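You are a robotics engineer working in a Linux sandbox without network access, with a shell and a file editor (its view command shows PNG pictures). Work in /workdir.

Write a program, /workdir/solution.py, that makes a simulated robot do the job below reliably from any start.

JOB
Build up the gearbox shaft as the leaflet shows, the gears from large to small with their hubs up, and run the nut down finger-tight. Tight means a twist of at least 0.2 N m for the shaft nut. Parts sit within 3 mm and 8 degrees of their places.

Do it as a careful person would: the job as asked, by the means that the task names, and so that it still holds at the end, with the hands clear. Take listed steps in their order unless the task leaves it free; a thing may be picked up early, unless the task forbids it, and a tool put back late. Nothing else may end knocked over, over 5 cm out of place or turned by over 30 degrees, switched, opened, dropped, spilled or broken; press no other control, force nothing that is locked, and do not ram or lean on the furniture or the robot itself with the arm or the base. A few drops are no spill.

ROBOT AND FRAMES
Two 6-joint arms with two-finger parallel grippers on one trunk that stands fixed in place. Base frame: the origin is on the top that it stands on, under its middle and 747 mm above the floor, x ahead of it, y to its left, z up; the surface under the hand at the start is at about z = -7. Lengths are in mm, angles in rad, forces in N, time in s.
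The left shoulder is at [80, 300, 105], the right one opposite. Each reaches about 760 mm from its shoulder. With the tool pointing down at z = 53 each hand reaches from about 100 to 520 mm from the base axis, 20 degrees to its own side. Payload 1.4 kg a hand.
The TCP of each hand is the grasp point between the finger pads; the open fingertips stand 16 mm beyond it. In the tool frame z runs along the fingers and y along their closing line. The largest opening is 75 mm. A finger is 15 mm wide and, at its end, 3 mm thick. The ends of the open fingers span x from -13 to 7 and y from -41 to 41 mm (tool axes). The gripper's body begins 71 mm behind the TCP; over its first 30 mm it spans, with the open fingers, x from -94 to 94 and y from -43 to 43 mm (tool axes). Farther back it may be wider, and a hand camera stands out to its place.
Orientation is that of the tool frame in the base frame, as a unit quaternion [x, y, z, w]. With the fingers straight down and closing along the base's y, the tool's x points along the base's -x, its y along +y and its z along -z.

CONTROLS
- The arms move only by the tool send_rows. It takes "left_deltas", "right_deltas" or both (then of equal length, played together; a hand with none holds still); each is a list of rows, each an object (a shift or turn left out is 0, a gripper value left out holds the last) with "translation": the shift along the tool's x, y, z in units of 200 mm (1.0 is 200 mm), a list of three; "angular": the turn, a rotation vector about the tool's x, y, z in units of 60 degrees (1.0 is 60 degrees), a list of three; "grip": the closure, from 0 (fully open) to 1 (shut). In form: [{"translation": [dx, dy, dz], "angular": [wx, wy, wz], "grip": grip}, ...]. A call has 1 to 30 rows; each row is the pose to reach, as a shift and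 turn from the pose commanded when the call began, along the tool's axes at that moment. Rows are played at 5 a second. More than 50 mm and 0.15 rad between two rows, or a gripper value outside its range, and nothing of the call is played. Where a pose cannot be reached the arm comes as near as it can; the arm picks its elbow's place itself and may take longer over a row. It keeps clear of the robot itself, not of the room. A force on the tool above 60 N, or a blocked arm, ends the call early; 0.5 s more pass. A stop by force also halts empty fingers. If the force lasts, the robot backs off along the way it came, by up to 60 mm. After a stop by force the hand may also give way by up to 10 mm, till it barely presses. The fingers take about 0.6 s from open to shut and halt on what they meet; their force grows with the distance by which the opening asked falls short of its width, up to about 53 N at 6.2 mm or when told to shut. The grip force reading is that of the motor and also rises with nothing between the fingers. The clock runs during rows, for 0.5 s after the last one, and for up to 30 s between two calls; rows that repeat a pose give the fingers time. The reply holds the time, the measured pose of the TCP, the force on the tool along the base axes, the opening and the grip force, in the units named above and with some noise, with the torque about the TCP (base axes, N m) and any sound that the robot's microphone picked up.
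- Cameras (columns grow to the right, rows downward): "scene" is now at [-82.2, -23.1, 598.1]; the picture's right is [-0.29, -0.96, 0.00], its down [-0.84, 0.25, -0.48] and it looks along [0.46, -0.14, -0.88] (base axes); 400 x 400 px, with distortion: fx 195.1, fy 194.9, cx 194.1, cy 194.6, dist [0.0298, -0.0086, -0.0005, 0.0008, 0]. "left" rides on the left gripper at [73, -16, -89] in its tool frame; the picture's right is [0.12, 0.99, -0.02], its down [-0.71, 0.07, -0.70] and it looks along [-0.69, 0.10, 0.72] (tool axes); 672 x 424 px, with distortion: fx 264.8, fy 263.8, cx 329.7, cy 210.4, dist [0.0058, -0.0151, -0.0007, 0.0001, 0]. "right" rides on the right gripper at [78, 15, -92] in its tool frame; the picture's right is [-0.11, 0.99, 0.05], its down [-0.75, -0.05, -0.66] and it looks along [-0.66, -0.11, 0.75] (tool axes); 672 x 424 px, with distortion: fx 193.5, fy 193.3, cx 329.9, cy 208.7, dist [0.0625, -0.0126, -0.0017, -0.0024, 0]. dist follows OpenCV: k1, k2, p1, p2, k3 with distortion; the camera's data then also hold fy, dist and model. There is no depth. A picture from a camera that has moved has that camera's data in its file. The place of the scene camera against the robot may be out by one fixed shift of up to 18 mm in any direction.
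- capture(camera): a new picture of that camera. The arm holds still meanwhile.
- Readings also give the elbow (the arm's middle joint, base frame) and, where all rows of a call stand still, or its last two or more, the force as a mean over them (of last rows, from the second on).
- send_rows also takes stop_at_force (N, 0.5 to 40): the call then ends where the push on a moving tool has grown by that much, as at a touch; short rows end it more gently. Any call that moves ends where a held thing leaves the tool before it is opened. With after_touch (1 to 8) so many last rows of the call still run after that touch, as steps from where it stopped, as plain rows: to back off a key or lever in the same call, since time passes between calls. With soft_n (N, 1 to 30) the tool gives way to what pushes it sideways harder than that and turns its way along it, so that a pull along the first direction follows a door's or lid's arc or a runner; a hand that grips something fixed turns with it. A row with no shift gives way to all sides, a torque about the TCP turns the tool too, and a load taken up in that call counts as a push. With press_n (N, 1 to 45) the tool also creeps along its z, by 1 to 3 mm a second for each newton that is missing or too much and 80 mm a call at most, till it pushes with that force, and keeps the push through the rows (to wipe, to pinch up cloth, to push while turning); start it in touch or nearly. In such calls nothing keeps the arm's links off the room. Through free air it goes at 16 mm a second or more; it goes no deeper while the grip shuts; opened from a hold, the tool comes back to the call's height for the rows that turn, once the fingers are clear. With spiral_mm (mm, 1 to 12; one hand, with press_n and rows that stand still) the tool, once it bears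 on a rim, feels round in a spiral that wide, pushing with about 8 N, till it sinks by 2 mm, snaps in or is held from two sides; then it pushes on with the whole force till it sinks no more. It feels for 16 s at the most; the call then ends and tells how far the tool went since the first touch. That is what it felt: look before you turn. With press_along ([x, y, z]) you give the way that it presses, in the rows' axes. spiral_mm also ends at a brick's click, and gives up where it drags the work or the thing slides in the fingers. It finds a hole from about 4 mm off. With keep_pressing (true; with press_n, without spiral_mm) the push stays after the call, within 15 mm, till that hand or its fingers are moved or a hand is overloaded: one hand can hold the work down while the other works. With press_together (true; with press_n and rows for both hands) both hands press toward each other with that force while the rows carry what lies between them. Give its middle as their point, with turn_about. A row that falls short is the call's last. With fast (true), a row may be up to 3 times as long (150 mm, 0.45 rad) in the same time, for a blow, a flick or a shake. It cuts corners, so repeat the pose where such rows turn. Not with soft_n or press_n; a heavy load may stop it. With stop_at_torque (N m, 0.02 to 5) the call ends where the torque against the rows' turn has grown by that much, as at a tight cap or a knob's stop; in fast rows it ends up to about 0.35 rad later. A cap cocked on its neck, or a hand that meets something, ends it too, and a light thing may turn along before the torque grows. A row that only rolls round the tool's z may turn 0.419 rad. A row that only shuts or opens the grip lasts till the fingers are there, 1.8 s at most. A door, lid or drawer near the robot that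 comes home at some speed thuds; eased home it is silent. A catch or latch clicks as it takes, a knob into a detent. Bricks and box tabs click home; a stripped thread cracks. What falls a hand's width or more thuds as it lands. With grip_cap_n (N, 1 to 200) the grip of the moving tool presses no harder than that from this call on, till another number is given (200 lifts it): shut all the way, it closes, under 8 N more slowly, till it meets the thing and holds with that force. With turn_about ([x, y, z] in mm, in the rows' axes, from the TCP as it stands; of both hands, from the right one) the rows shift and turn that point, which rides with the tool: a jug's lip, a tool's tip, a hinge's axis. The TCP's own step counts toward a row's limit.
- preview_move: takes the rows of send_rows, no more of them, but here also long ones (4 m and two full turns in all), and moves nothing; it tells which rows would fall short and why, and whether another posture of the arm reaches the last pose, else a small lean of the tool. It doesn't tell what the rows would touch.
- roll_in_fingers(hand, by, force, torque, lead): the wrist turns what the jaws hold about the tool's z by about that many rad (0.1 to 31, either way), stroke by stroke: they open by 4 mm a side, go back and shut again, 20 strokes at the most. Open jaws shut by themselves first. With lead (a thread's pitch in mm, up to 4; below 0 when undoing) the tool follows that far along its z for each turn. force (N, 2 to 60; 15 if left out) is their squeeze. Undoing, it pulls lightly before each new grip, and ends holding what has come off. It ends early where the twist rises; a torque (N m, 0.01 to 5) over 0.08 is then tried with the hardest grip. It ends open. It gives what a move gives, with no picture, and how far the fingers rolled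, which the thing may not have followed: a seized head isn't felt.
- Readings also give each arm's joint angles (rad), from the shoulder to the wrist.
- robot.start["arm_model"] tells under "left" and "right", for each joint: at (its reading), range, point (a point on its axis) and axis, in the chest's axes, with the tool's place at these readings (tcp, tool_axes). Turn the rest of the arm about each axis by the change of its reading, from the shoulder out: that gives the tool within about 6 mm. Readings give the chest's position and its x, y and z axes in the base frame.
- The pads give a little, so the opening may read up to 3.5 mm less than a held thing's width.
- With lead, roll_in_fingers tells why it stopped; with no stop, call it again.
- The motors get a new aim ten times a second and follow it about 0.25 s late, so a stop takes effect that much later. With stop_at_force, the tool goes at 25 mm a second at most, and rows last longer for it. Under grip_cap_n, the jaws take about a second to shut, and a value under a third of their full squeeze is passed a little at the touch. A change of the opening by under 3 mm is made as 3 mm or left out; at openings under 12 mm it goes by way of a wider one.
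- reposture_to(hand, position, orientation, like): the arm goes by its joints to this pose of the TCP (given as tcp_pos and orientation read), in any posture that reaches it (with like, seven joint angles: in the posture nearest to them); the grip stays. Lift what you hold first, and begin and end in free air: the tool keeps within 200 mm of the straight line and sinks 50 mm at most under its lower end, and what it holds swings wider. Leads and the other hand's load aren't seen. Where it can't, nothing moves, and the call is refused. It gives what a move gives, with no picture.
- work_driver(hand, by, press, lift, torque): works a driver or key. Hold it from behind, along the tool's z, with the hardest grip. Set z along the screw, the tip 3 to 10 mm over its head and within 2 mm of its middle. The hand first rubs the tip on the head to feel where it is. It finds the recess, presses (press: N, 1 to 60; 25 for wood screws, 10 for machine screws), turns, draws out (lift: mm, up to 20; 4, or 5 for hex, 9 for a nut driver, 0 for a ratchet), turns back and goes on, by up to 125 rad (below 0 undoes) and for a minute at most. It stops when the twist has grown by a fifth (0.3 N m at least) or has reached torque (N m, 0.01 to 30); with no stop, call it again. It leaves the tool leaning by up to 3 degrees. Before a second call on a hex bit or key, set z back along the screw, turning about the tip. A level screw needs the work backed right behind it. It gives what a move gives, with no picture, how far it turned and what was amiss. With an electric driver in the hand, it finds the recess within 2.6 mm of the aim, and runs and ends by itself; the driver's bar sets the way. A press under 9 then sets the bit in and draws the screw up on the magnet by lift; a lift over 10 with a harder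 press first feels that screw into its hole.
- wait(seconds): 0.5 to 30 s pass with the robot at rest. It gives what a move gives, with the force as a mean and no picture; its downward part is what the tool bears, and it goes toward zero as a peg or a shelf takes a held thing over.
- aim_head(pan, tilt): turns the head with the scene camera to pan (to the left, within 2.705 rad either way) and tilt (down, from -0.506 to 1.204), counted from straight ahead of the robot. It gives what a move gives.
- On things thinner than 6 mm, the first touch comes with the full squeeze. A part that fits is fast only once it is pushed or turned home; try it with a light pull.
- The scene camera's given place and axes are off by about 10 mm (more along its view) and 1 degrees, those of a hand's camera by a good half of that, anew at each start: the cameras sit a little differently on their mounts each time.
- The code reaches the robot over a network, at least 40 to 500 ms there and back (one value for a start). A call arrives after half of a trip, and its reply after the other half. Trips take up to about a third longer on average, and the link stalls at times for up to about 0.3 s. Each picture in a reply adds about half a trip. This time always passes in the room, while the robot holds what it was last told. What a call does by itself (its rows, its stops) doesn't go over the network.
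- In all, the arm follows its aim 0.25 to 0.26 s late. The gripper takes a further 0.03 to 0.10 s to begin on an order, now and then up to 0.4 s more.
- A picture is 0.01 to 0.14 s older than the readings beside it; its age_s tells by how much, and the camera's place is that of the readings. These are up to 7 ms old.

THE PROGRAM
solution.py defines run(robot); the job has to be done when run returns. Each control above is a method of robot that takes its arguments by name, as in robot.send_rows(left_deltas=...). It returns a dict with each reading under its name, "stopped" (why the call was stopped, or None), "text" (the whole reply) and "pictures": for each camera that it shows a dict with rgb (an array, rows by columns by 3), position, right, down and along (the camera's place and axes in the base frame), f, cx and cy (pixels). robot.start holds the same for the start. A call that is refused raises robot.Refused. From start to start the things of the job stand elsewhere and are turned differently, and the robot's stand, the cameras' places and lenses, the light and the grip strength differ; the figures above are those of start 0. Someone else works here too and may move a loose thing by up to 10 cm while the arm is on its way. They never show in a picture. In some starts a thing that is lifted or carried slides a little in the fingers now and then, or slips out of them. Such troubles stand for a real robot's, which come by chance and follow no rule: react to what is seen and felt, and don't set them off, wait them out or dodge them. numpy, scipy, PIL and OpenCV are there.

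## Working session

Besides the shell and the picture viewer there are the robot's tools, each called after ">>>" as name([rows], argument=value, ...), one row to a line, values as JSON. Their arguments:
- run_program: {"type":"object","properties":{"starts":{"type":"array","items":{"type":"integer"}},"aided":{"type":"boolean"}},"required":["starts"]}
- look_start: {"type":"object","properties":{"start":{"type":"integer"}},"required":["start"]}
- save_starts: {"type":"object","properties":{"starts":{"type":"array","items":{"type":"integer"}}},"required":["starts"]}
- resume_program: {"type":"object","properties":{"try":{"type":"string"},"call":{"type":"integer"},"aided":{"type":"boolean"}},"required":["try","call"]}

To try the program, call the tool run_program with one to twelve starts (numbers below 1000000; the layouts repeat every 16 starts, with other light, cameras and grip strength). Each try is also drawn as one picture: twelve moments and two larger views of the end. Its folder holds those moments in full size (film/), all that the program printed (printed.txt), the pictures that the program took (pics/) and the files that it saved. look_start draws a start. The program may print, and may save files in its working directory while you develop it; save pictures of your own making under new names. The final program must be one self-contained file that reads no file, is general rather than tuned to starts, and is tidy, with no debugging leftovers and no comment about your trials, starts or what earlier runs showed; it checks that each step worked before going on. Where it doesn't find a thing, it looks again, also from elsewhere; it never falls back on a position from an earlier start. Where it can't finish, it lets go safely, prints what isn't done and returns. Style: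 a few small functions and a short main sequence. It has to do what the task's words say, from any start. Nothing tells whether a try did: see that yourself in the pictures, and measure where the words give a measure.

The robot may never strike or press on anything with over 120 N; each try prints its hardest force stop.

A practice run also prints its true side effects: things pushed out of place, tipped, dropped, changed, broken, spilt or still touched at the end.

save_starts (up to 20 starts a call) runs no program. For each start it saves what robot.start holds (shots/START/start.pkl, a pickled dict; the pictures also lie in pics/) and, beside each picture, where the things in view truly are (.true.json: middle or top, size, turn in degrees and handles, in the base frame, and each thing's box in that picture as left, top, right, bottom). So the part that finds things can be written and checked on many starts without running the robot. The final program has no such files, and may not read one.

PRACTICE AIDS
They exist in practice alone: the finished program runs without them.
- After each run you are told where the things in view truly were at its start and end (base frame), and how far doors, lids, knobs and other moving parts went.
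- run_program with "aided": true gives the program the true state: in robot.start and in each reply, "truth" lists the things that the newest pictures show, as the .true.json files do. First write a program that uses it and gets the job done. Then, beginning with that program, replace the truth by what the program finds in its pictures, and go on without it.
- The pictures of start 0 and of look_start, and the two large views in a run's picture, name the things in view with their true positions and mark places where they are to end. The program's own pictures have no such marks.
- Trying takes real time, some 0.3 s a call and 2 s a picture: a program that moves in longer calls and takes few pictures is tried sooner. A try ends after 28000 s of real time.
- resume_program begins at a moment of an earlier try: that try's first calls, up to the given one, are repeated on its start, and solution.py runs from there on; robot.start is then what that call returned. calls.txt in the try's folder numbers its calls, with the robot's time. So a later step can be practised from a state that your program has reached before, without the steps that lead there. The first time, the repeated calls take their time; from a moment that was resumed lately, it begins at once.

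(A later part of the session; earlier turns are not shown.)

View /workdir/dev/grid0.png

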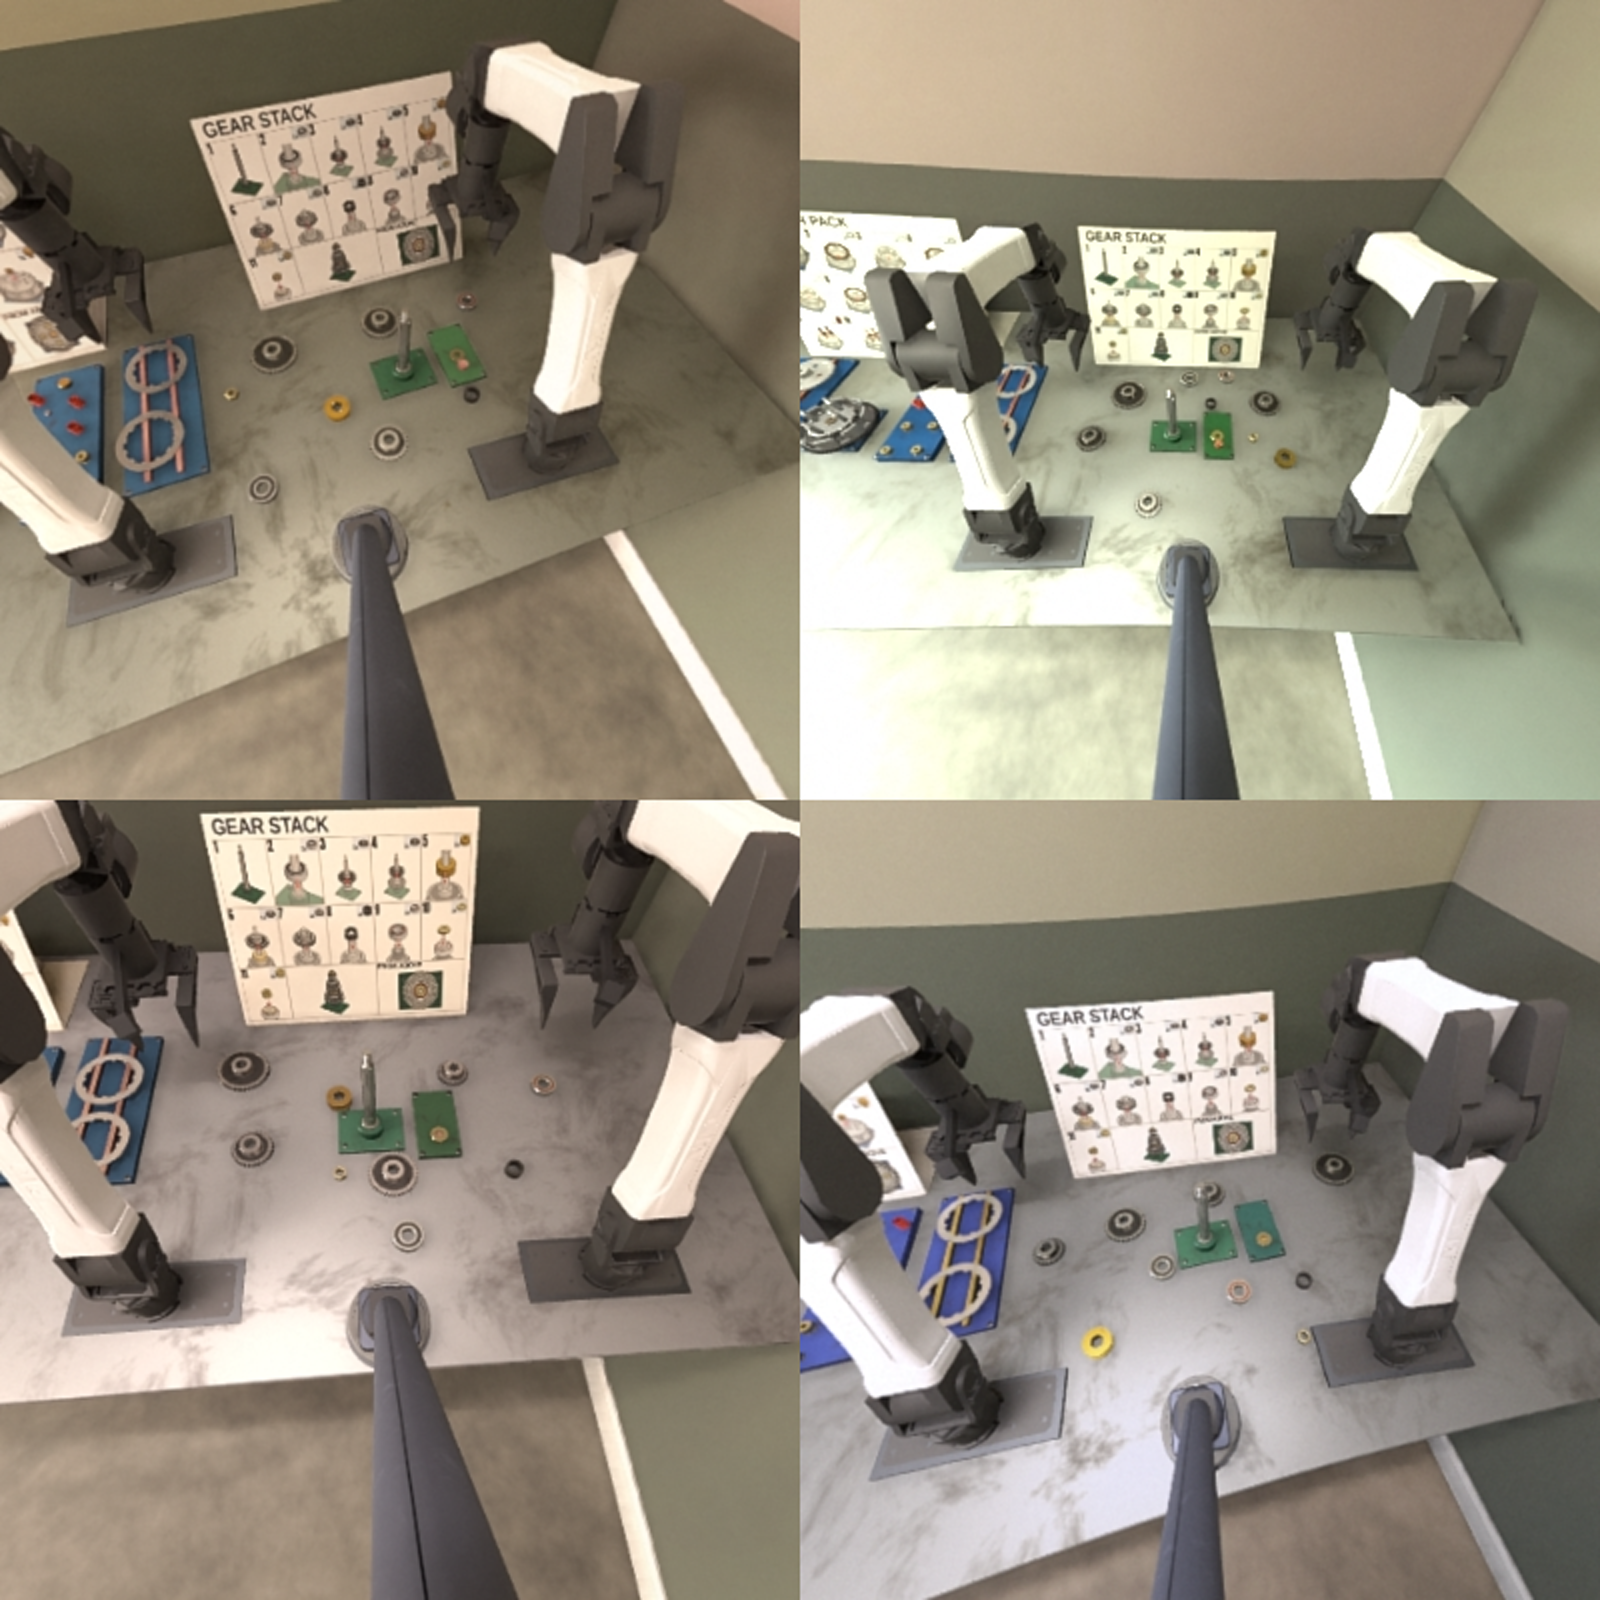

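```bash
cd /workdir && cat > dev/ortho0.py <<'E'
import pickle,numpy as np,cv2
def project(p,P):
    R=np.array([p['right'],p['down'],p['along']]); q=(P-p['position'])@R.T
    x,y=q[...,0]/q[...,2],q[...,1]/q[...,2]; k1,k2,p1,p2,k3=p['dist']; r=x*x+y*y
    d=1+k1*r+k2*r*r+k3*r**3
    return np.stack([p['f']*(x*d+2*p1*x*y+p2*(r+2*x*x))+p['cx'],p['fy']*(y*d+p1*(r+2*y*y)+2*p2*x*y)+p['cy']],-1)
ims=[]
for s in range(16):
    st=pickle.load(open(f'shots/{s}/start.pkl','rb')); p=st['pictures']['scene']
    X,Y=np.meshgrid(np.arange(620,-40,-2.),np.arange(500,-500,-2.),indexing='ij')
    uv=project(p,np.stack([X,Y,0*X-5],-1)).astype(np.float32)
    im=cv2.remap(p['rgb'],uv[...,0],uv[...,1],cv2.INTER_CUBIC)[:,:,::-1].copy()
    cv2.putText(im,str(s),(5,20),0,0.7,(0,0,255),2); ims.append(im)
cv2.imwrite('dev/o.png',np.vstack([np.hstack(ims[i*4:i*4+4]) for i in range(4)]))
E
python3 dev/ortho0.py
```

```text
(no output)
```

View /workdir/dev/o.png

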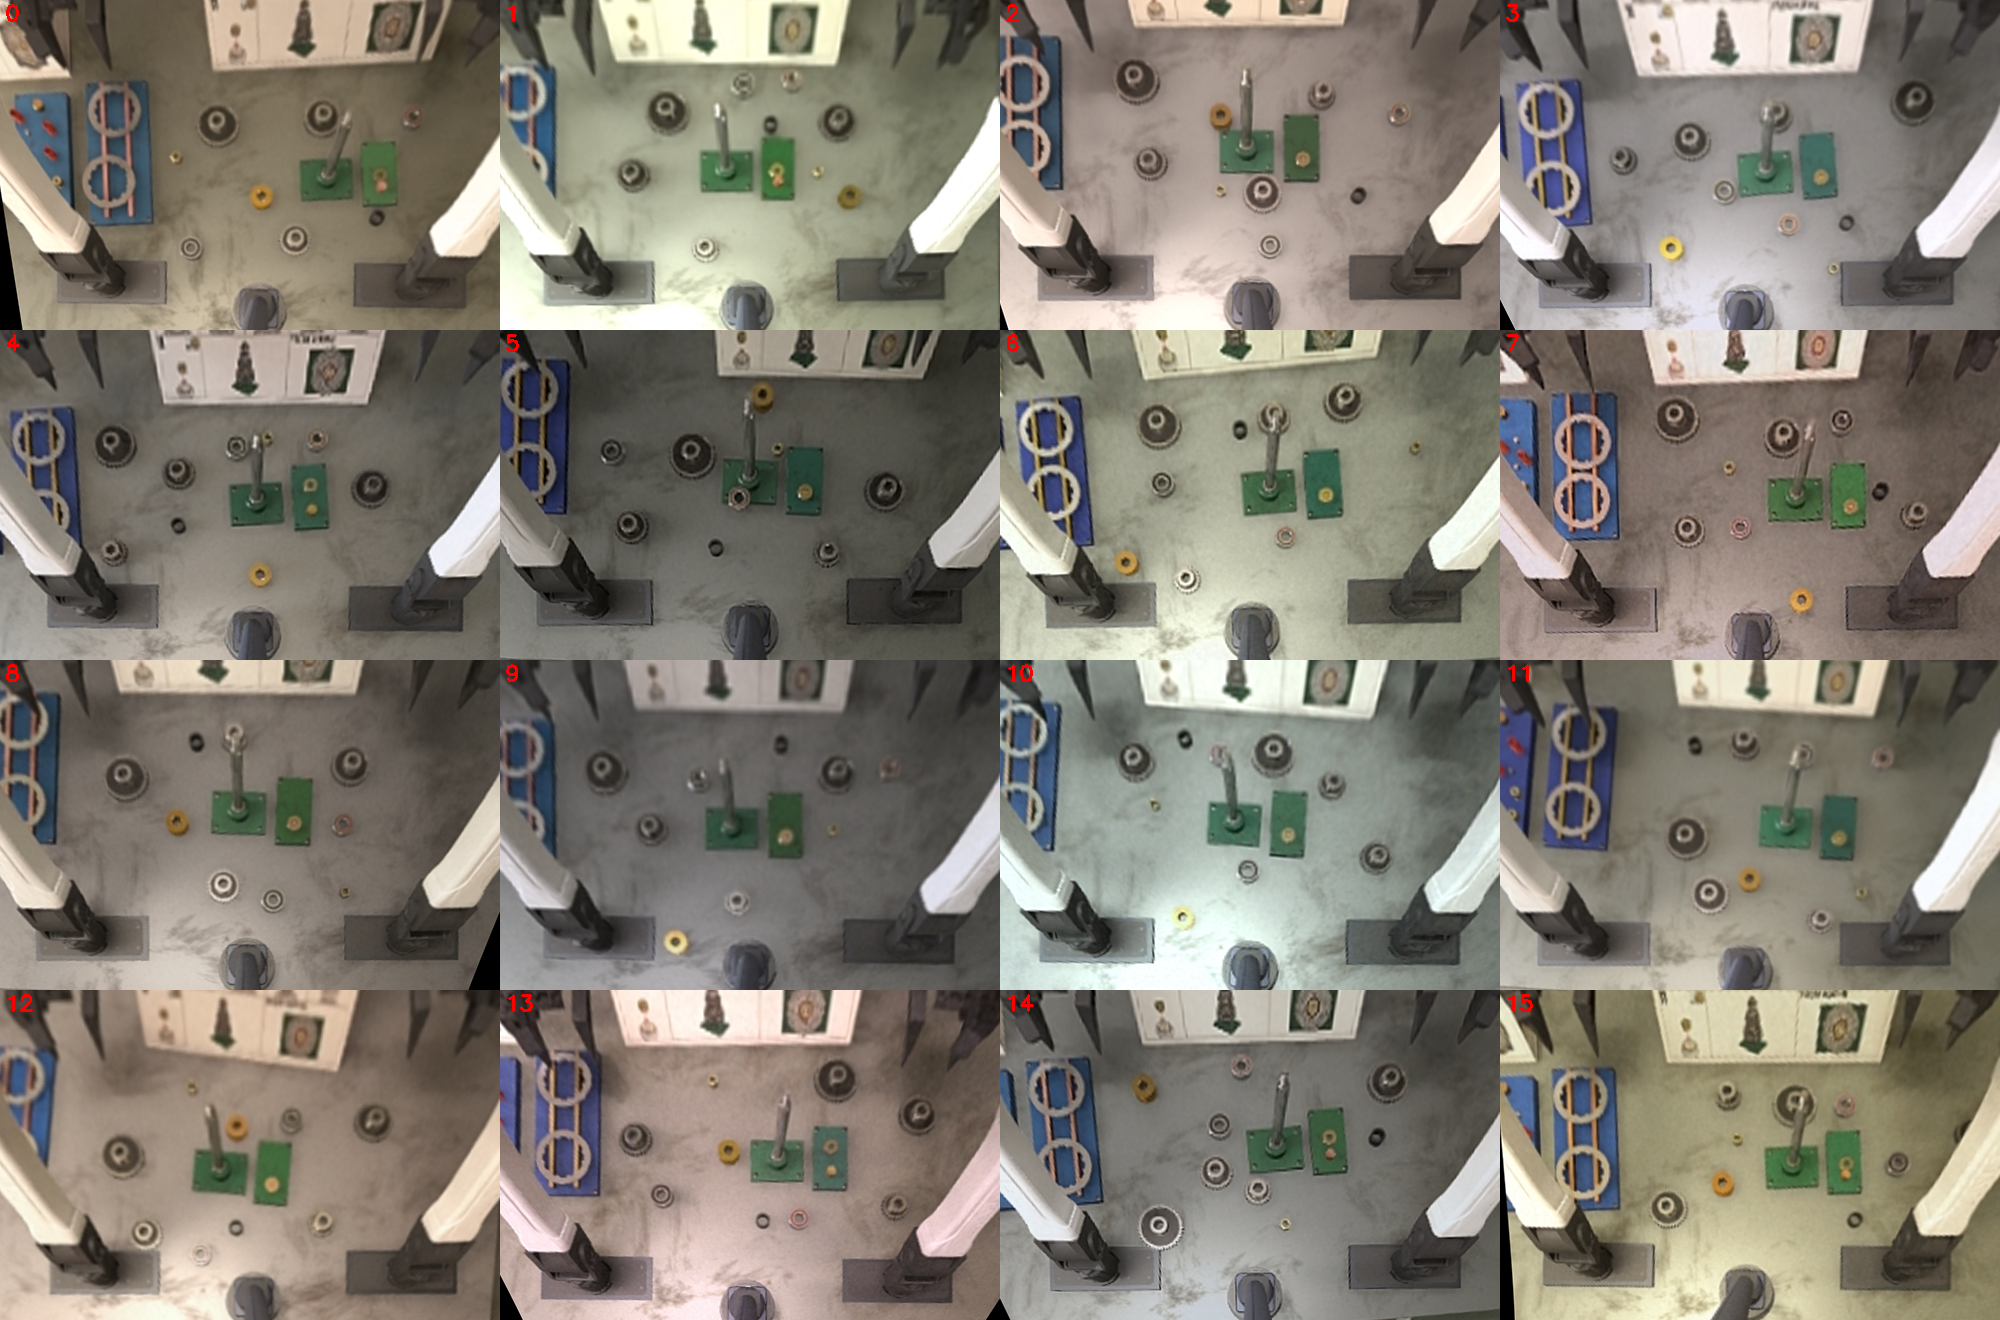

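```bash
cd /workdir && cat > dev/kin.py <<'E'
import numpy as np, pickle
from scipy.spatial.transform import Rotation as Rot
st=pickle.load(open('shots/0/start.pkl','rb'))
def fk(m,q):
    R=np.eye(3); t=np.zeros(3)
    for a,p,q0,qq in zip(m['axis'],m['point'],m['at'],q):
        a=np.array(a); 
        if not a.any(): continue
        r=Rot.from_rotvec(a/np.linalg.norm(a)*(qq-q0)).as_matrix(); p=np.array(p)
        t=t+R@(p-r@p); R=R@r
    return R@m['tcp']+t+[0,0,105], R@np.array(m['tool_axes']).T
from scipy.optimize import least_squares
def ik(m,p,R):
    def f(x):
        q=np.insert(x,2,0); pp,RR=fk(m,q)
        return np.r_[pp-p,200*Rot.from_matrix(RR@R.T).as_rotvec()]
    r=least_squares(f,np.delete(m['at'],2)); return r.x,np.abs(r.fun).max()
if __name__=='__main__':
    m=st['arm_model']['right']
    D=np.diag([-1.,1,-1])
    for s in range(3):
        mm=pickle.load(open(f'shots/{s}/start.pkl','rb'))['arm_model']
        for h in mm: print(h,[x.round(3).tolist() for x in fk(mm[h],[0,0,0,np.pi/2,np.pi/2,np.pi/2,0])])
    for z in (10,100,150,180,200,220):
        print(z,[ (r,(lambda x:(x[0][3].round(2) if x[1]<1 else None))(ik(m,np.array([60+r,-300,z]),D))) for r in (100,150,200,250,300,350,400,430,460)])
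E
python3 dev/kin.py | sed 's/np.float64//g'
cat > solution.py <<'E'
import numpy as np, pickle, time
from scipy.spatial.transform import Rotation as Rot
DOWN=np.diag([-1.,1,-1])
def ori(yaw=0,pitch=0):
    return Rot.from_euler('z',yaw,degrees=True).as_matrix()@Rot.from_euler('y',-pitch,degrees=True).as_matrix()@DOWN
def run(robot):
    log=[]
    st={'r':robot.start}
    cmd={h:(np.array(robot.start[h+'_tcp_pos']),Rot.from_quat(robot.start[h+'_orientation']).as_matrix()) for h in('left','right')}
    def move(h,p,R,**k):
        p0,R0=cmd[h]; d=R0.T@(np.array(p)-p0); w=Rot.from_matrix(R0.T@R).as_rotvec()
        n=int(max(np.linalg.norm(d)/30,np.linalg.norm(w)/0.12))+1
        rows=[{'translation':(d*i/n/200).tolist(),'angular':(w*i/n/(np.pi/3)).tolist()} for i in range(1,n+1)]
        t=time.time()
        r=robot.send_rows(**{h+'_deltas':rows},**k); cmd[h]=(np.array(p,float),R)
        print('MOVE',h,p,'dt',round(time.time()-t,2),'pics',list(r['pictures']),r['stopped'],r[h+'_tcp_pos'],np.degrees(Rot.from_matrix(Rot.from_quat(r[h+'_orientation']).as_matrix()@R.T).as_rotvec()).round(1),r[h+'_contact_force'],r[h+'_joint angles'])
        log.append(r); return r
    def cap(c):
        r=robot.capture(camera=c); log.append(r); return r
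    print([x for x in dir(robot) if not x.startswith('_')])
    r=move('right',[400,-130,200],ori(10,50)); print(r['text'])
    r=cap('right'); print(r['text']); print(r.keys())
    move('right',[500,-60,180],ori(10,30)); cap('right')
    move('right',[500,80,180],ori(10,30)); cap('right')
    move('right',[400,-250,200],ori(0,10))
    move('left',[350,50,220],ori(-45,10)); cap('left')
    move('left',[290,70,170],ori(-45,0)); cap('left')
    move('left',[290,70,100],ori(-45,0)); cap('left')
    move('left',[276,192,100],ori(-20,-30)); cap('left')
    move('left',[276,192,45],ori(-20,0)); cap('left')
    move('right',[330,-150,150],ori(80,40)); cap('right')
    move('left',[276,250,150],ori(-20,0))
    move('right',[200,-40,100],ori(50,-30)); cap('right')
    move('right',[200,-40,50],ori(50,-40)); cap('right')
    cap('scene')
    pickle.dump(log,open('log.pkl','wb'))
E
```

```text
left [[281.022, 299.991, 188.738], [[-1.0, 0.0, -0.0], [0.0, 1.0, -0.0], [0.0, -0.0, -1.0]]]
right [[281.027, -300.022, 188.743], [[-1.0, -0.0, -0.0], [-0.0, 1.0, 0.0], [0.0, -0.0, -1.0]]]
left [[280.978, 299.995, 188.758], [[-1.0, 0.0, 0.0], [0.0, 1.0, 0.0], [0.0, -0.0, -1.0]]]
right [[281.028, -299.986, 188.729], [[-1.0, 0.0, 0.0], [0.0, 1.0, -0.0], [-0.0, -0.0, -1.0]]]
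left [[280.971, 299.982, 188.812], [[-1.0, -0.0, 0.0], [-0.0, 1.0, -0.0], [-0.0, 0.0, -1.0]]]
right [[281.013, -300.02, 188.739], [[-1.0, 0.0, 0.0], [0.0, 1.0, 0.0], [-0.0, -0.0, -1.0]]]
10 [(100, (0.95)), (150, (0.86)), (200, (0.84)), (250, (0.86)), (300, (0.92)), (350, (1.0)), (400, (1.13)), (430, (1.24)), (460, (1.41))]
100 [(100, (1.35)), (150, (1.26)), (200, (1.22)), (250, (1.22)), (300, (1.26)), (350, (1.33)), (400, (1.48)), (430, (1.67)), (460, None)]
150 [(100, (1.54)), (150, (1.46)), (200, (1.42)), (250, (1.42)), (300, (1.46)), (350, (1.55)), (400, (1.78)), (430, None), (460, None)]
180 [(100, (1.65)), (150, (1.57)), (200, (1.54)), (250, (1.54)), (300, (1.59)), (350, (1.7)), (400, None), (430, None), (460, None)]
200 [(100, (1.72)), (150, (1.65)), (200, (1.62)), (250, (1.63)), (300, (1.68)), (350, (1.82)), (400, None), (430, None), (460, None)]
220 [(100, (1.79)), (150, (1.73)), (200, (1.7)), (250, (1.71)), (300, (1.78)), (350, (2.05)), (400, None), (430, None), (460, None)]
```

>>> run_program(starts=[2], aided=true)

```text
start 2: the program ran to its end; ended at 27 s after 25 calls; force stops 0; side effects: none; picture: runs/003_start2/film.png
truly, at the start (base frame, mm): large ball bearing middle [117.0, -35.0, 5.0], turned -84.0 degrees; large gear middle [432.0, 218.0, 8.0], turned -47.0 degrees; medium splined gear middle [219.0, -21.0, 8.0], turned -143.0 degrees; brass selector sleeve middle [361.0, 57.0, 6.0], turned -5.0 degrees; medium plain gear middle [276.0, 192.0, 8.0], turned -69.0 degrees; small gear middle [408.0, -137.0, 8.0], turned 125.0 degrees; black spacer middle [214.0, -206.0, 5.0], turned 64.0 degrees; small ball bearing middle [371.0, -285.0, 4.0], turned 76.0 degrees; shaft washer middle [275.0, -96.0, 18.0],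 turned -90.0 degrees; shaft nut middle [223.0, 59.0, 3.0], turned 158.0 degrees; toothed steel plate middle [410.0, 423.0, 18.0], turned -74.0 degrees; toothed steel plate middle [293.0, 422.0, 18.0], turned -90.0 degrees; clutch spring middle [408.0, 530.0, 24.0], turned -83.0 degrees; knurled spring nut middle [307.0, 533.0, 19.0], turned -104.0 degrees; clutch spring middle [362.0, 560.0, 24.0], turned -93.0 degrees; brass thrust button middle [459.0, 572.0, 12.0], turned -90.0 degrees
truly, at the end (base frame, mm): large ball bearing middle [117.0, -35.0, 5.0], turned -84.0 degrees; large gear middle [432.0, 218.0, 8.0], turned -47.0 degrees; medium splined gear middle [219.0, -21.0, 8.0], turned -143.0 degrees; brass selector sleeve middle [361.0, 57.0, 6.0], turned -5.0 degrees; medium plain gear middle [279.0, 191.0, 8.0], turned -69.0 degrees; small gear middle [408.0, -137.0, 8.0], turned 125.0 degrees; black spacer middle [172.0, -150.0, 5.0], turned 64.0 degrees; small ball bearing middle [371.0, -285.0, 4.0], turned 76.0 degrees; shaft washer middle [275.0, -96.0, 18.0], turned -90.0 degrees; shaft nut middle [223.0, 59.0, 3.0], turned 158.0 degrees; toothed steel plate middle [293.0, 422.0, 18.0], turned -90.0 degrees; toothed steel plate middle [410.0, 423.0, 18.0], turned -74.0 degrees; knurled spring nut middle [307.0, 533.0, 19.0], turned -104.0 degrees; knurled spring nut middle [243.0, 556.0, 19.0], turned -123.0 degrees; clutch spring middle [408.0, 530.0, 24.0], turned -83.0 degrees; clutch spring middle [362.0, 560.0, 24.0], turned -93.0 degrees
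: 0.1
left_joint angles: [0.01, 0.436, 0.0, 1.342, 1.381, 1.555, 0.017]
left_elbow: [192.0, 299.1, 344.1]
right_tcp_pos: [396.7, -128.7, 194.4]
right_orientation: [-0.096, 0.912, 0.041, 0.397]
right_contact_force: [3.3, 1.6, 2.7]
right_ft_torque: [-0.1, 0.04, 0.04]
right_width: 74.9
right_gripper_force: 0.1
right_joint angles: [0.553, -0.127, 0.0, 1.838, 0.639, 1.822, 0.239]
right_elbow: [49.0, -307.1, 367.0]
right joints allow a turn about the tool's z of: [1.745, -2.443]
chest position: [0.1, -0.1, 104.9]
chest axes: [[1.0, 0.0, 0.0], [0.0, 1.0, 0.0], [0.0, 0.0, 1.0]]
head pan, tilt: [-0.063, 1.117]
taken
dict_keys(['stopped', 'text', 'taken', 'truth', 'pictures'])
MOVE right [500, -60, 180] dt 0.69 pics [] None [502.0, -59.0, 183.9] [-0.4 -1.7  0.8] [-8.2, -4.9, -5.6] [0.536, 0.707, 0.0, 0.667, 1.246, 1.759, 0.293]
MOVE right [500, 80, 180] dt 0.44 pics [] None [500.5, -31.6, 183.9] [ 0.9 -1.   1.3] [-3.1, -2.1, -0.6] [0.579, 0.897, 0.0, 0.309, 1.422, 1.758, 0.337]
MOVE right [400, -250, 200] dt 1.2 pics [] None [400.1, -363.4, 188.9] [-0.4  0.4 -1.6] [-2.1, 0.7, -2.9] [-0.173, 0.347, 0.0, 1.141, 1.485, 1.555, -0.143]
MOVE left [350, 50, 220] dt 0.78 pics [] None [363.9, 129.2, 181.0] [ 0.8  3.2 15.8] [-4.1, 1.7, -3.3] [0.503, 0.4, 0.0, 1.103, 1.517, 1.548, -0.005]
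MOVE left [290, 70, 170] dt 0.49 pics [] None [299.3, 138.5, 135.1] [ 2.1  4.5 14.2] [5.0, -2.3, 0.8] [0.576, 0.311, 0.0, 1.443, 1.471, 1.55, 0.038]
MOVE left [290, 70, 100] dt 0.49 pics [] None [292.5, 140.3, 70.4] [ 1.9  4.1 14.7] [2.9, -1.4, 1.4] [0.581, 0.297, 0.0, 1.717, 1.204, 1.55, 0.052]
MOVE left [276, 192, 100] dt 0.69 pics [] None [256.8, 248.0, 71.4] [-0.1  0.4 14.4] [0.3, -0.5, 1.3] [0.195, 0.414, 0.0, 1.763, 1.492, 1.517, 0.082]
MOVE left [276, 192, 45] dt 0.7 pics [] None [239.4, 251.9, 18.0] [ 0.7  5.8 14.8] [3.3, 0.8, 0.7] [0.213, 0.033, 0.0, 2.255, 0.951, 1.548, 0.122]
MOVE right [330, -150, 150] dt 2.08 pics [] None [334.6, -270.1, 145.8] [-1.4  1.  -2.4] [2.8, -1.9, 1.2] [-0.143, -0.042, 0.0, 1.82, 1.318, 0.901, -1.478]
MOVE left [276, 250, 150] dt 0.65 pics [] None [242.5, 301.8, 113.3] [ 0.1  2.8 16.6] [-1.1, -0.6, -1.0] [0.0, -0.129, 0.0, 2.002, 1.318, 1.566, -0.059]
MOVE right [200, -40, 100] dt 1.0 pics [] None [208.3, -161.1, 97.8] [ 6.4 -2.1  2.6] [-2.4, -4.3, -2.2] [0.792, 0.284, 0.0, 1.759, 1.511, 1.585, -0.133]
MOVE right [200, -40, 50] dt 0.49 pics [] None [205.7, -161.1, 52.8] [ 5.4 -1.2  1.7] [-2.5, -3.0, -0.7] [0.803, 0.511, 0.0, 1.759, 1.485, 1.593, -0.106]
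```

```bash
cd /workdir/runs/003_start2 && ls . pics && head -c 900 printed.txt; cat calls.txt | cut -c1-150 | head -8; python3 -c "
import pickle
L=pickle.load(open('log.pkl','rb'))
print(L[0].keys())
for i in (4,7):
    print([l for l in L[i]['text'].split('\n') if not l.startswith(('left_','right_','chest','head'))])
print(L[0]['truth'][:2])
"
```

```text
.:
calls.txt
film
film.png
log.pkl
pics
printed.txt
solution.py

pics:
000_left.json
000_left.png
000_right.json
000_right.png
000_scene.json
000_scene.png
002_right.json
002_right.png
004_right.json
004_right.png
007_right.json
007_right.png
011_left.json
011_left.png
013_left.json
013_left.png
015_left.json
015_left.png
017_left.json
017_left.png
020_left.json
020_left.png
023_right.json
023_right.png
026_right.json
026_right.png
029_right.json
029_right.png
030_scene.json
030_scene.png
['Refused', 'start']
MOVE right [400, -130, 200] dt 0.83 pics [] None [396.7, -128.7, 194.4] [-0.6  2.9  2. ] [3.3, 1.6, 2.7] [0.553, -0.127, 0.0, 1.838, 0.639, 1.822, 0.239]
clock: 2.2
left_tcp_pos: [395.1, 293.1, 112.6]
left_orientation: [-0.004, 1.0, -0.008, -0.01]
left_contact_force: [0.0, -0.6, -0.7]
left_ft_torque: [0.01, 0.0, 0.0]
left_width: 74.9
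left_gripper_force: 0.1
left_joint angles: [0.01, 0.436, 0.0, 1.342, 1.381, 1.555, 0.017]
left_elbow: [192.0, 299.1, 344.1]
right_tcp_pos: [396.7, -128.7, 194.4]
right_orientation: [-0.096, 0.912, 0.041, 0.397]
right_contact_force: [3.3, 1.6, 2.7]
right_ft_torque: [-0.1, 0.04, 0.04]
right_width: 74.9
right_gripper_force: 0.1
right_joint angles: [0.553, -0.127, 0.0, 1.838, 0.639, 1.822, 0.239]
right_elbow: [49.0, -307.1, 367.0]
right joints allow a turn about the tool's z of: [1.745, -2.443]
chest position: [0.1, -0.1, 104.9]
chest axes: 1 2.2 s send_rows
2 2.3 s capture
3 4.3 s send_rows
4 4.4 s capture
5 5.5 s send_rows
6 5.6 s capture
7 8.7 s send_rows
8 10.8 s send_rows
dict_keys(['stopped', 'text', 'clock', 'left_tcp_pos', 'left_orientation', 'left_contact_force', 'left_ft_torque', 'left_width', 'left_gripper_force', 'left_joint angles', 'left_elbow', 'right_tcp_pos', 'right_orientation', 'right_contact_force', 'right_ft_torque', 'right_width', 'right_gripper_force', 'right_joint angles', 'right_elbow', "right joints allow a turn about the tool's z of", 'chest position', 'chest axes', 'head pan, tilt', 'truth', 'pictures'])
['clock: 5.5', "right hand out of reach, approached as far as the arm can: row 2 (row 2: the arm can't take that pose from this posture; short by 29.0 mm and 0.0 rad)", "right joints allow a turn about the tool's z of: [0.0, 0.0]"]
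['clock: 10.8', 'left hand out of reach, approached as far as the arm can: row 7 (row 7: joint 4 at its end (1 is at the shoulder); short by 31.0 mm and 0.087 rad)', "left joints allow a turn about the tool's z of: [2.094, -2.094]"]
[{'name': 'large ball bearing', 'centre': [117.0, -35.0, 5.0], 'size': [44.0, 44.0, 13.0], 'yaw': -84.0, 'tilt': 0, 'foot_top_z': [-2.0, 11.0]}, {'name': 'large gear', 'centre': [432.0, 218.0, 8.0], 'size': [86.0, 86.0, 19.0], 'yaw': -47.0, 'tilt': 0, 'foot_top_z': [-2.0, 17.0]}]
```

View /workdir/runs/003_start2/film.png

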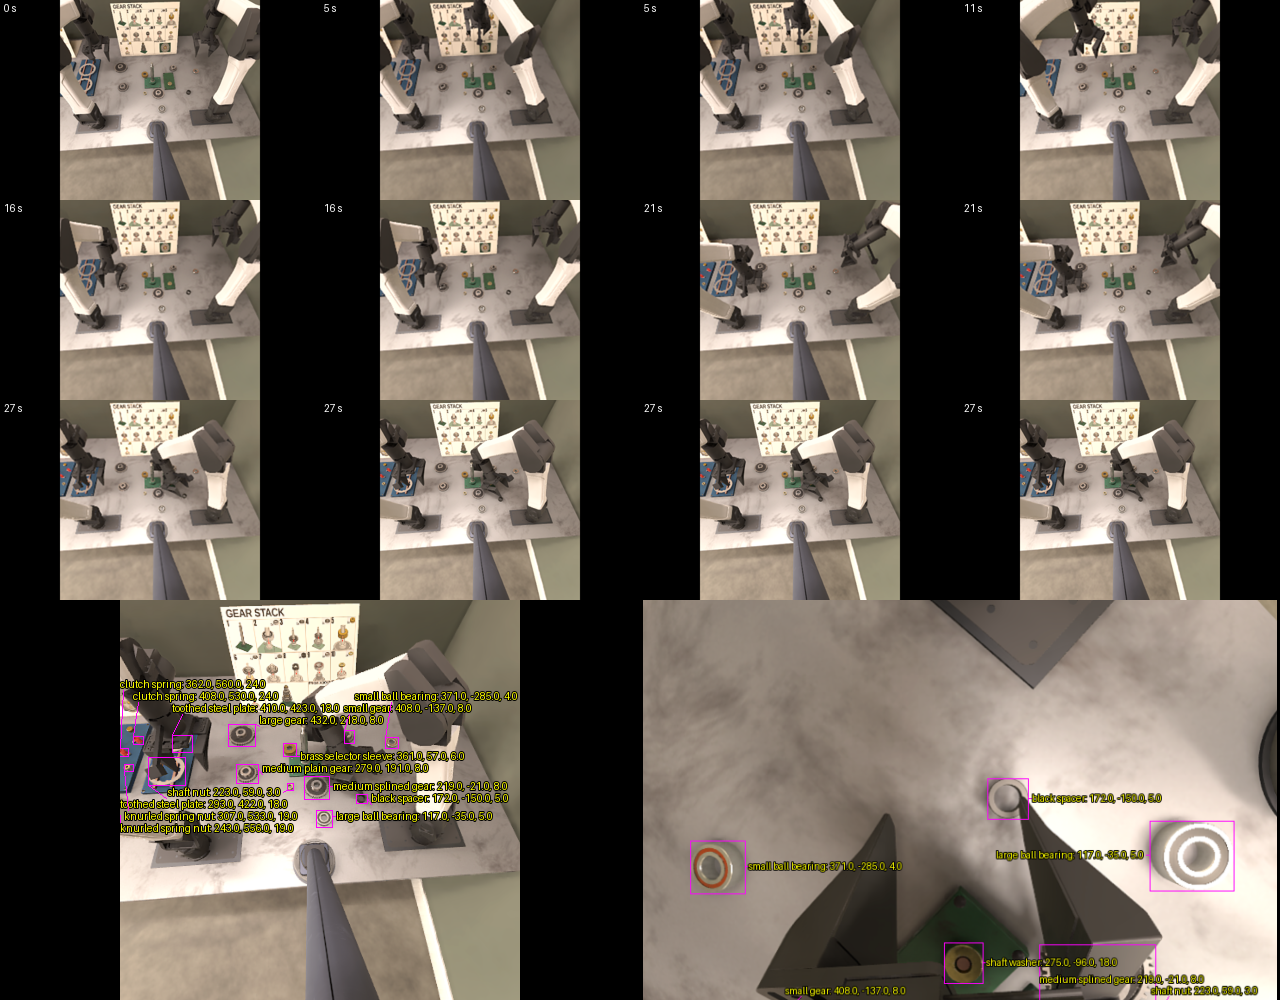

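```bash
cd /workdir && cat > dev/mont.py <<'E'
import sys,cv2,numpy as np
# usage: mont.py out cols scale rot files...
out,cols,sc,rot=sys.argv[1],int(sys.argv[2]),float(sys.argv[3]),int(sys.argv[4])
ims=[cv2.imread(f) for f in sys.argv[5:]]
ims=[cv2.resize(i[::-1,::-1] if rot and i.shape[1]!=400 else i,None,fx=sc,fy=sc,interpolation=cv2.INTER_CUBIC if sc>1 else cv2.INTER_AREA) for i in ims]
H=max(i.shape[0] for i in ims);W=max(i.shape[1] for i in ims)
ims=[cv2.copyMakeBorder(i,0,H-i.shape[0],0,W-i.shape[1],0) for i in ims]
for i,f in zip(ims,sys.argv[5:]): cv2.putText(i,f.split('/')[-1][:-4],(3,14),0,0.5,(0,255,255),1)
while len(ims)%cols: ims.append(ims[0]*0)
cv2.imwrite(out,np.vstack([np.hstack(ims[i:i+cols]) for i in range(0,len(ims),cols)]))
E
cd runs/003_start2/pics && python3 ../../../dev/mont.py /workdir/dev/o.png 2 1.3 1 002_right.png 004_right.png 011_left.png 015_left.png
```

```text
(no output)
```

View /workdir/dev/o.png

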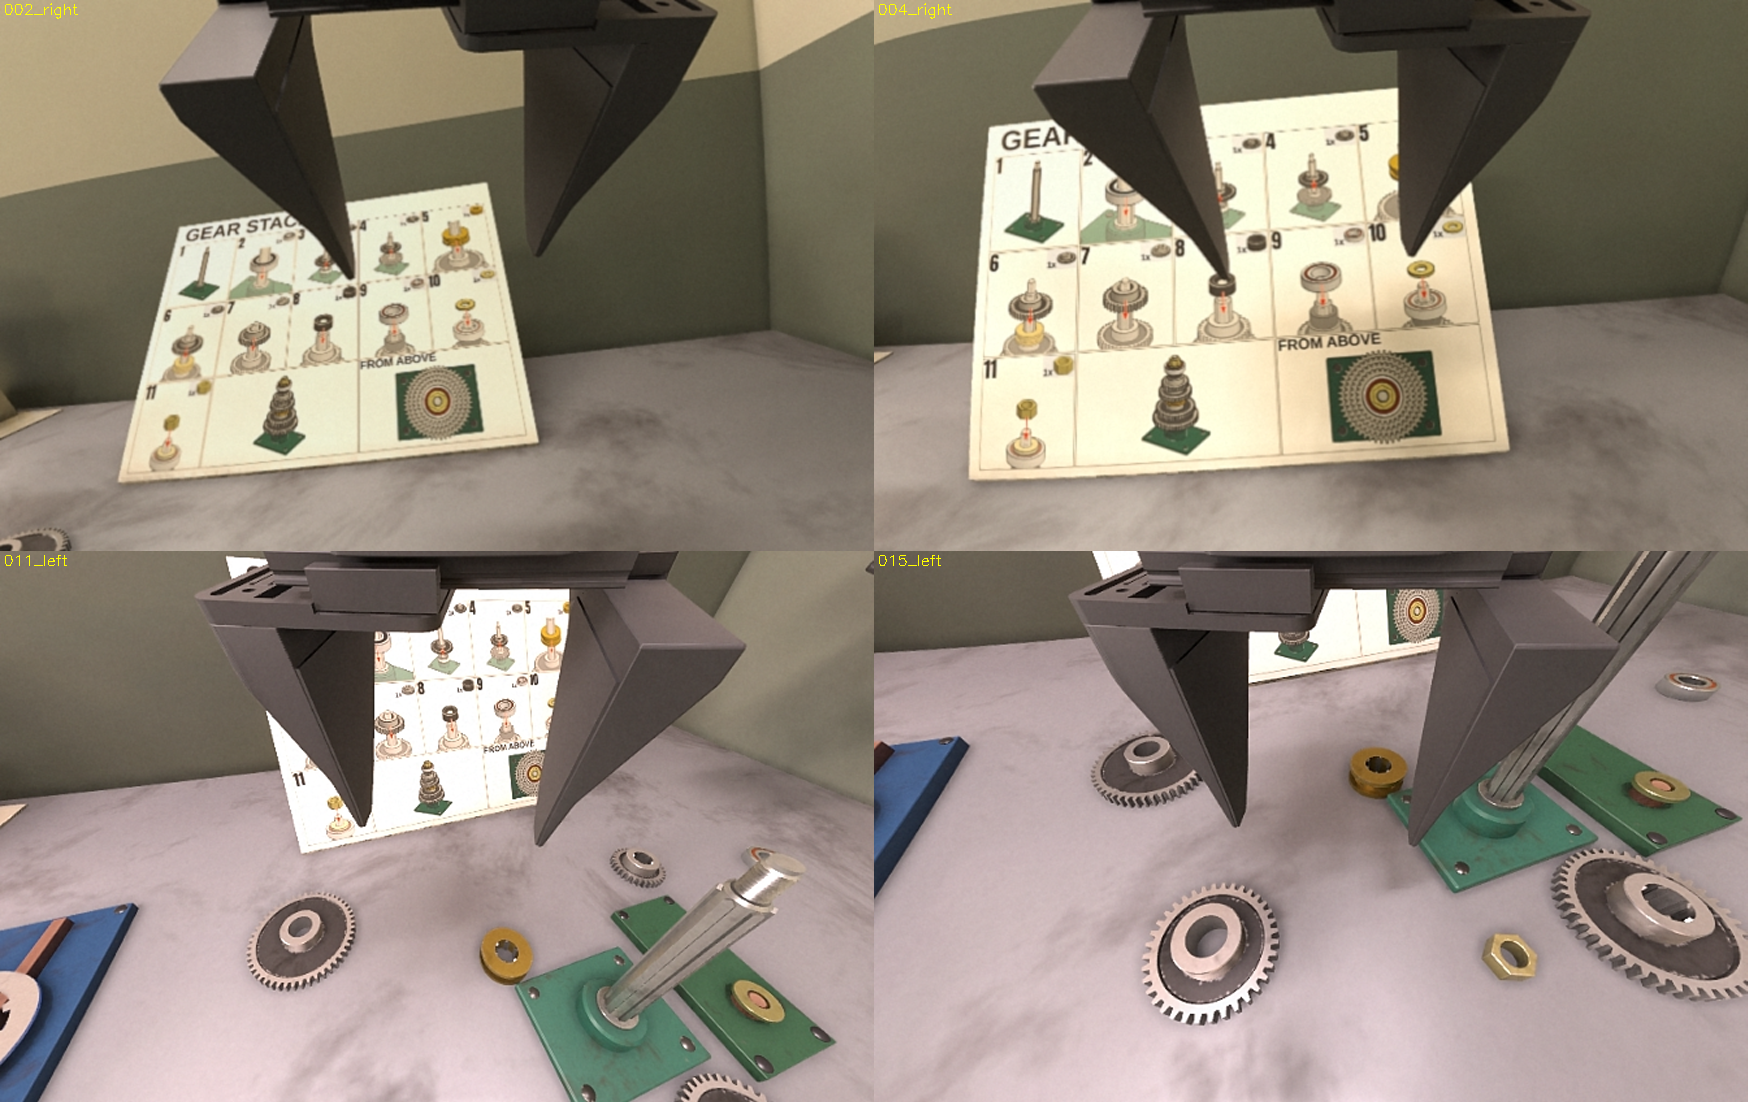

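```bash
cd /workdir && cat > dev/lib0.py <<'E'
import numpy as np, pickle, time, cv2
from scipy.spatial.transform import Rotation as Rot
DOWN=np.diag([-1.,1,-1])
def rv(v): return cv2.Rodrigues(np.asarray(v,float))[0]
def vr(R): return Rot.from_matrix(R).as_rotvec()
def ori(yaw=0,pitch=0,roll=0):
    return rv([0,0,np.radians(yaw)])@rv([0,-np.radians(pitch),0])@rv([np.radians(roll),0,0])@DOWN
J=[0,1,3,4,5,6]
class Kin:
    def __init__(s,start,h):
        m=start['arm_model'][h]; s.h=h
        c=np.array([0,0,105.])
        s.ax=np.array(m['axis'])[J]; s.ax/=np.linalg.norm(s.ax,axis=1)[:,None]
        s.pt=np.array(m['point'])[J]+c; s.q0=np.array(m['at'])[J]; s.rng=np.array(m['range'])[J]
        s.tcp=np.array(m['tcp'])+c; s.R0=Rot.from_matrix(np.array(m['tool_axes']).T).as_matrix()
    def fk(s,q,jac=False):
        R=np.eye(3); t=np.zeros(3); A=[];P=[]
        for a,p,d in zip(s.ax,s.pt,q-s.q0):
            A.append(R@a);P.append(R@p+t)
            r=rv(a*d); t=t+R@(p-r@p); R=R@r
        p=R@s.tcp+t
        if jac:
            A=np.array(A); return p,R@s.R0,np.vstack([np.cross(A,p-np.array(P)).T,A.T]),A,np.array(P)
        return p,R@s.R0
    def ik(s,p,R,q=None):
        q=s.q0.copy() if q is None else q.copy()
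        for i in range(60):
            pp,RR,Jm,_,_=s.fk(q,True); e=np.r_[p-pp,vr(R@RR.T)]
            if np.abs(e[:3]).max()<1e-2 and np.abs(e[3:]).max()<1e-4: return q
            d=np.linalg.lstsq(Jm,e,rcond=None)[0]; q=q+d*min(1,0.3/np.abs(d).max())
        return None
    def margin(s,q): return -9 if q is None else min((q-s.rng[:,0]).min(),(s.rng[:,1]-q).min())
    def az(s,p): return np.degrees(np.arctan2(p[1]-s.pt[0][1],p[0]-s.pt[0][0]))
def rd(r,h): return np.array(r[h+'_tcp_pos']),Rot.from_quat(r[h+'_orientation']).as_matrix(),np.array(r[h+'_joint angles'])[J]
E
cat > dev/e2.py <<'E'
def run(robot):
    log=[]; np.set_printoptions(precision=2,suppress=True,linewidth=200)
    K={h:Kin(robot.start,h) for h in('left','right')}
    def go(h,p,R,pic=True):
        p=np.array(p,float); q=K[h].ik(p,R)
        if K[h].margin(q)<0.03: print('skip',h,p,q); return
        t=time.time()
        try: r=robot.reposture_to(hand=h,position=p.tolist(),orientation=Rot.from_matrix(R).as_quat().tolist(),like=np.insert(q,2,0).tolist())
        except robot.Refused as e: print('refused',e); return
        pp,RR,qq=rd(r,h); t=time.time()-t
        r2=robot.wait(seconds=0.5)
        print(h,p,r['clock'],round(t,1),r['stopped'],pp-p,np.degrees(qq-q),rd(r2,h)[0]-pp)
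        e={'h':h,'cmd':(p,R,q),'r0':r,'r':r2}
        if pic: e['pic']=robot.capture(camera=h)['pictures'][h]
        log.append(e)
    def cap(h): log.append({'h':h,'r':robot.wait(seconds=0.5),'pic':robot.capture(camera=h)['pictures'][h]})
    rng=np.random.default_rng(0)
    print(robot.preview_move(right_deltas=[{'translation':[0,0,0.01]}]))
    for h,sg in(('right',-1),('left',1)):
        for i in range(30):
            for k in range(100):
                p=np.array([rng.uniform(180,400),sg*rng.uniform(120,330),rng.uniform(70,190)])
                R=ori(K[h].az(p)+rng.uniform(-70,70),rng.uniform(-30,5),rng.uniform(-15,15))
                pts=np.array([p+R@v for v in([0,0,0],[-80,40,-70],[-80,-40,-70],[90,0,-90],[-44,0,-170])])
                if K[h].margin(K[h].ik(p,R))>0.05 and (sg*pts[:,1]).min()>90: break
            go(h,p,R)
        go(h,[300,sg*250,170],ori(0,15),False)
    go('left',[300,60,215],ori(-45,20)); 
    go('left',[300,6,215],ori(-45,15));
    go('right',[250,-100,200],ori(55,60));
    go('right',[280,-110,230],ori(80,85));
    go('left',[300,250,200],ori(0,15));
    go('right',[280,-60,215],ori(60,20));
    go('right',[300,6,215],ori(140,-30));
    go('right',[300,6,215],ori(140,-40,15));
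    go('right',[300,6,215],ori(140,-40,-15));
    go('right',[280,-60,215],ori(60,20));
    go('right',[300,-250,170],ori(0,15),False)
    pickle.dump(log,open('log.pkl','wb'))
E
cat dev/lib0.py dev/e2.py > solution.py
```

```text
(no output)
```

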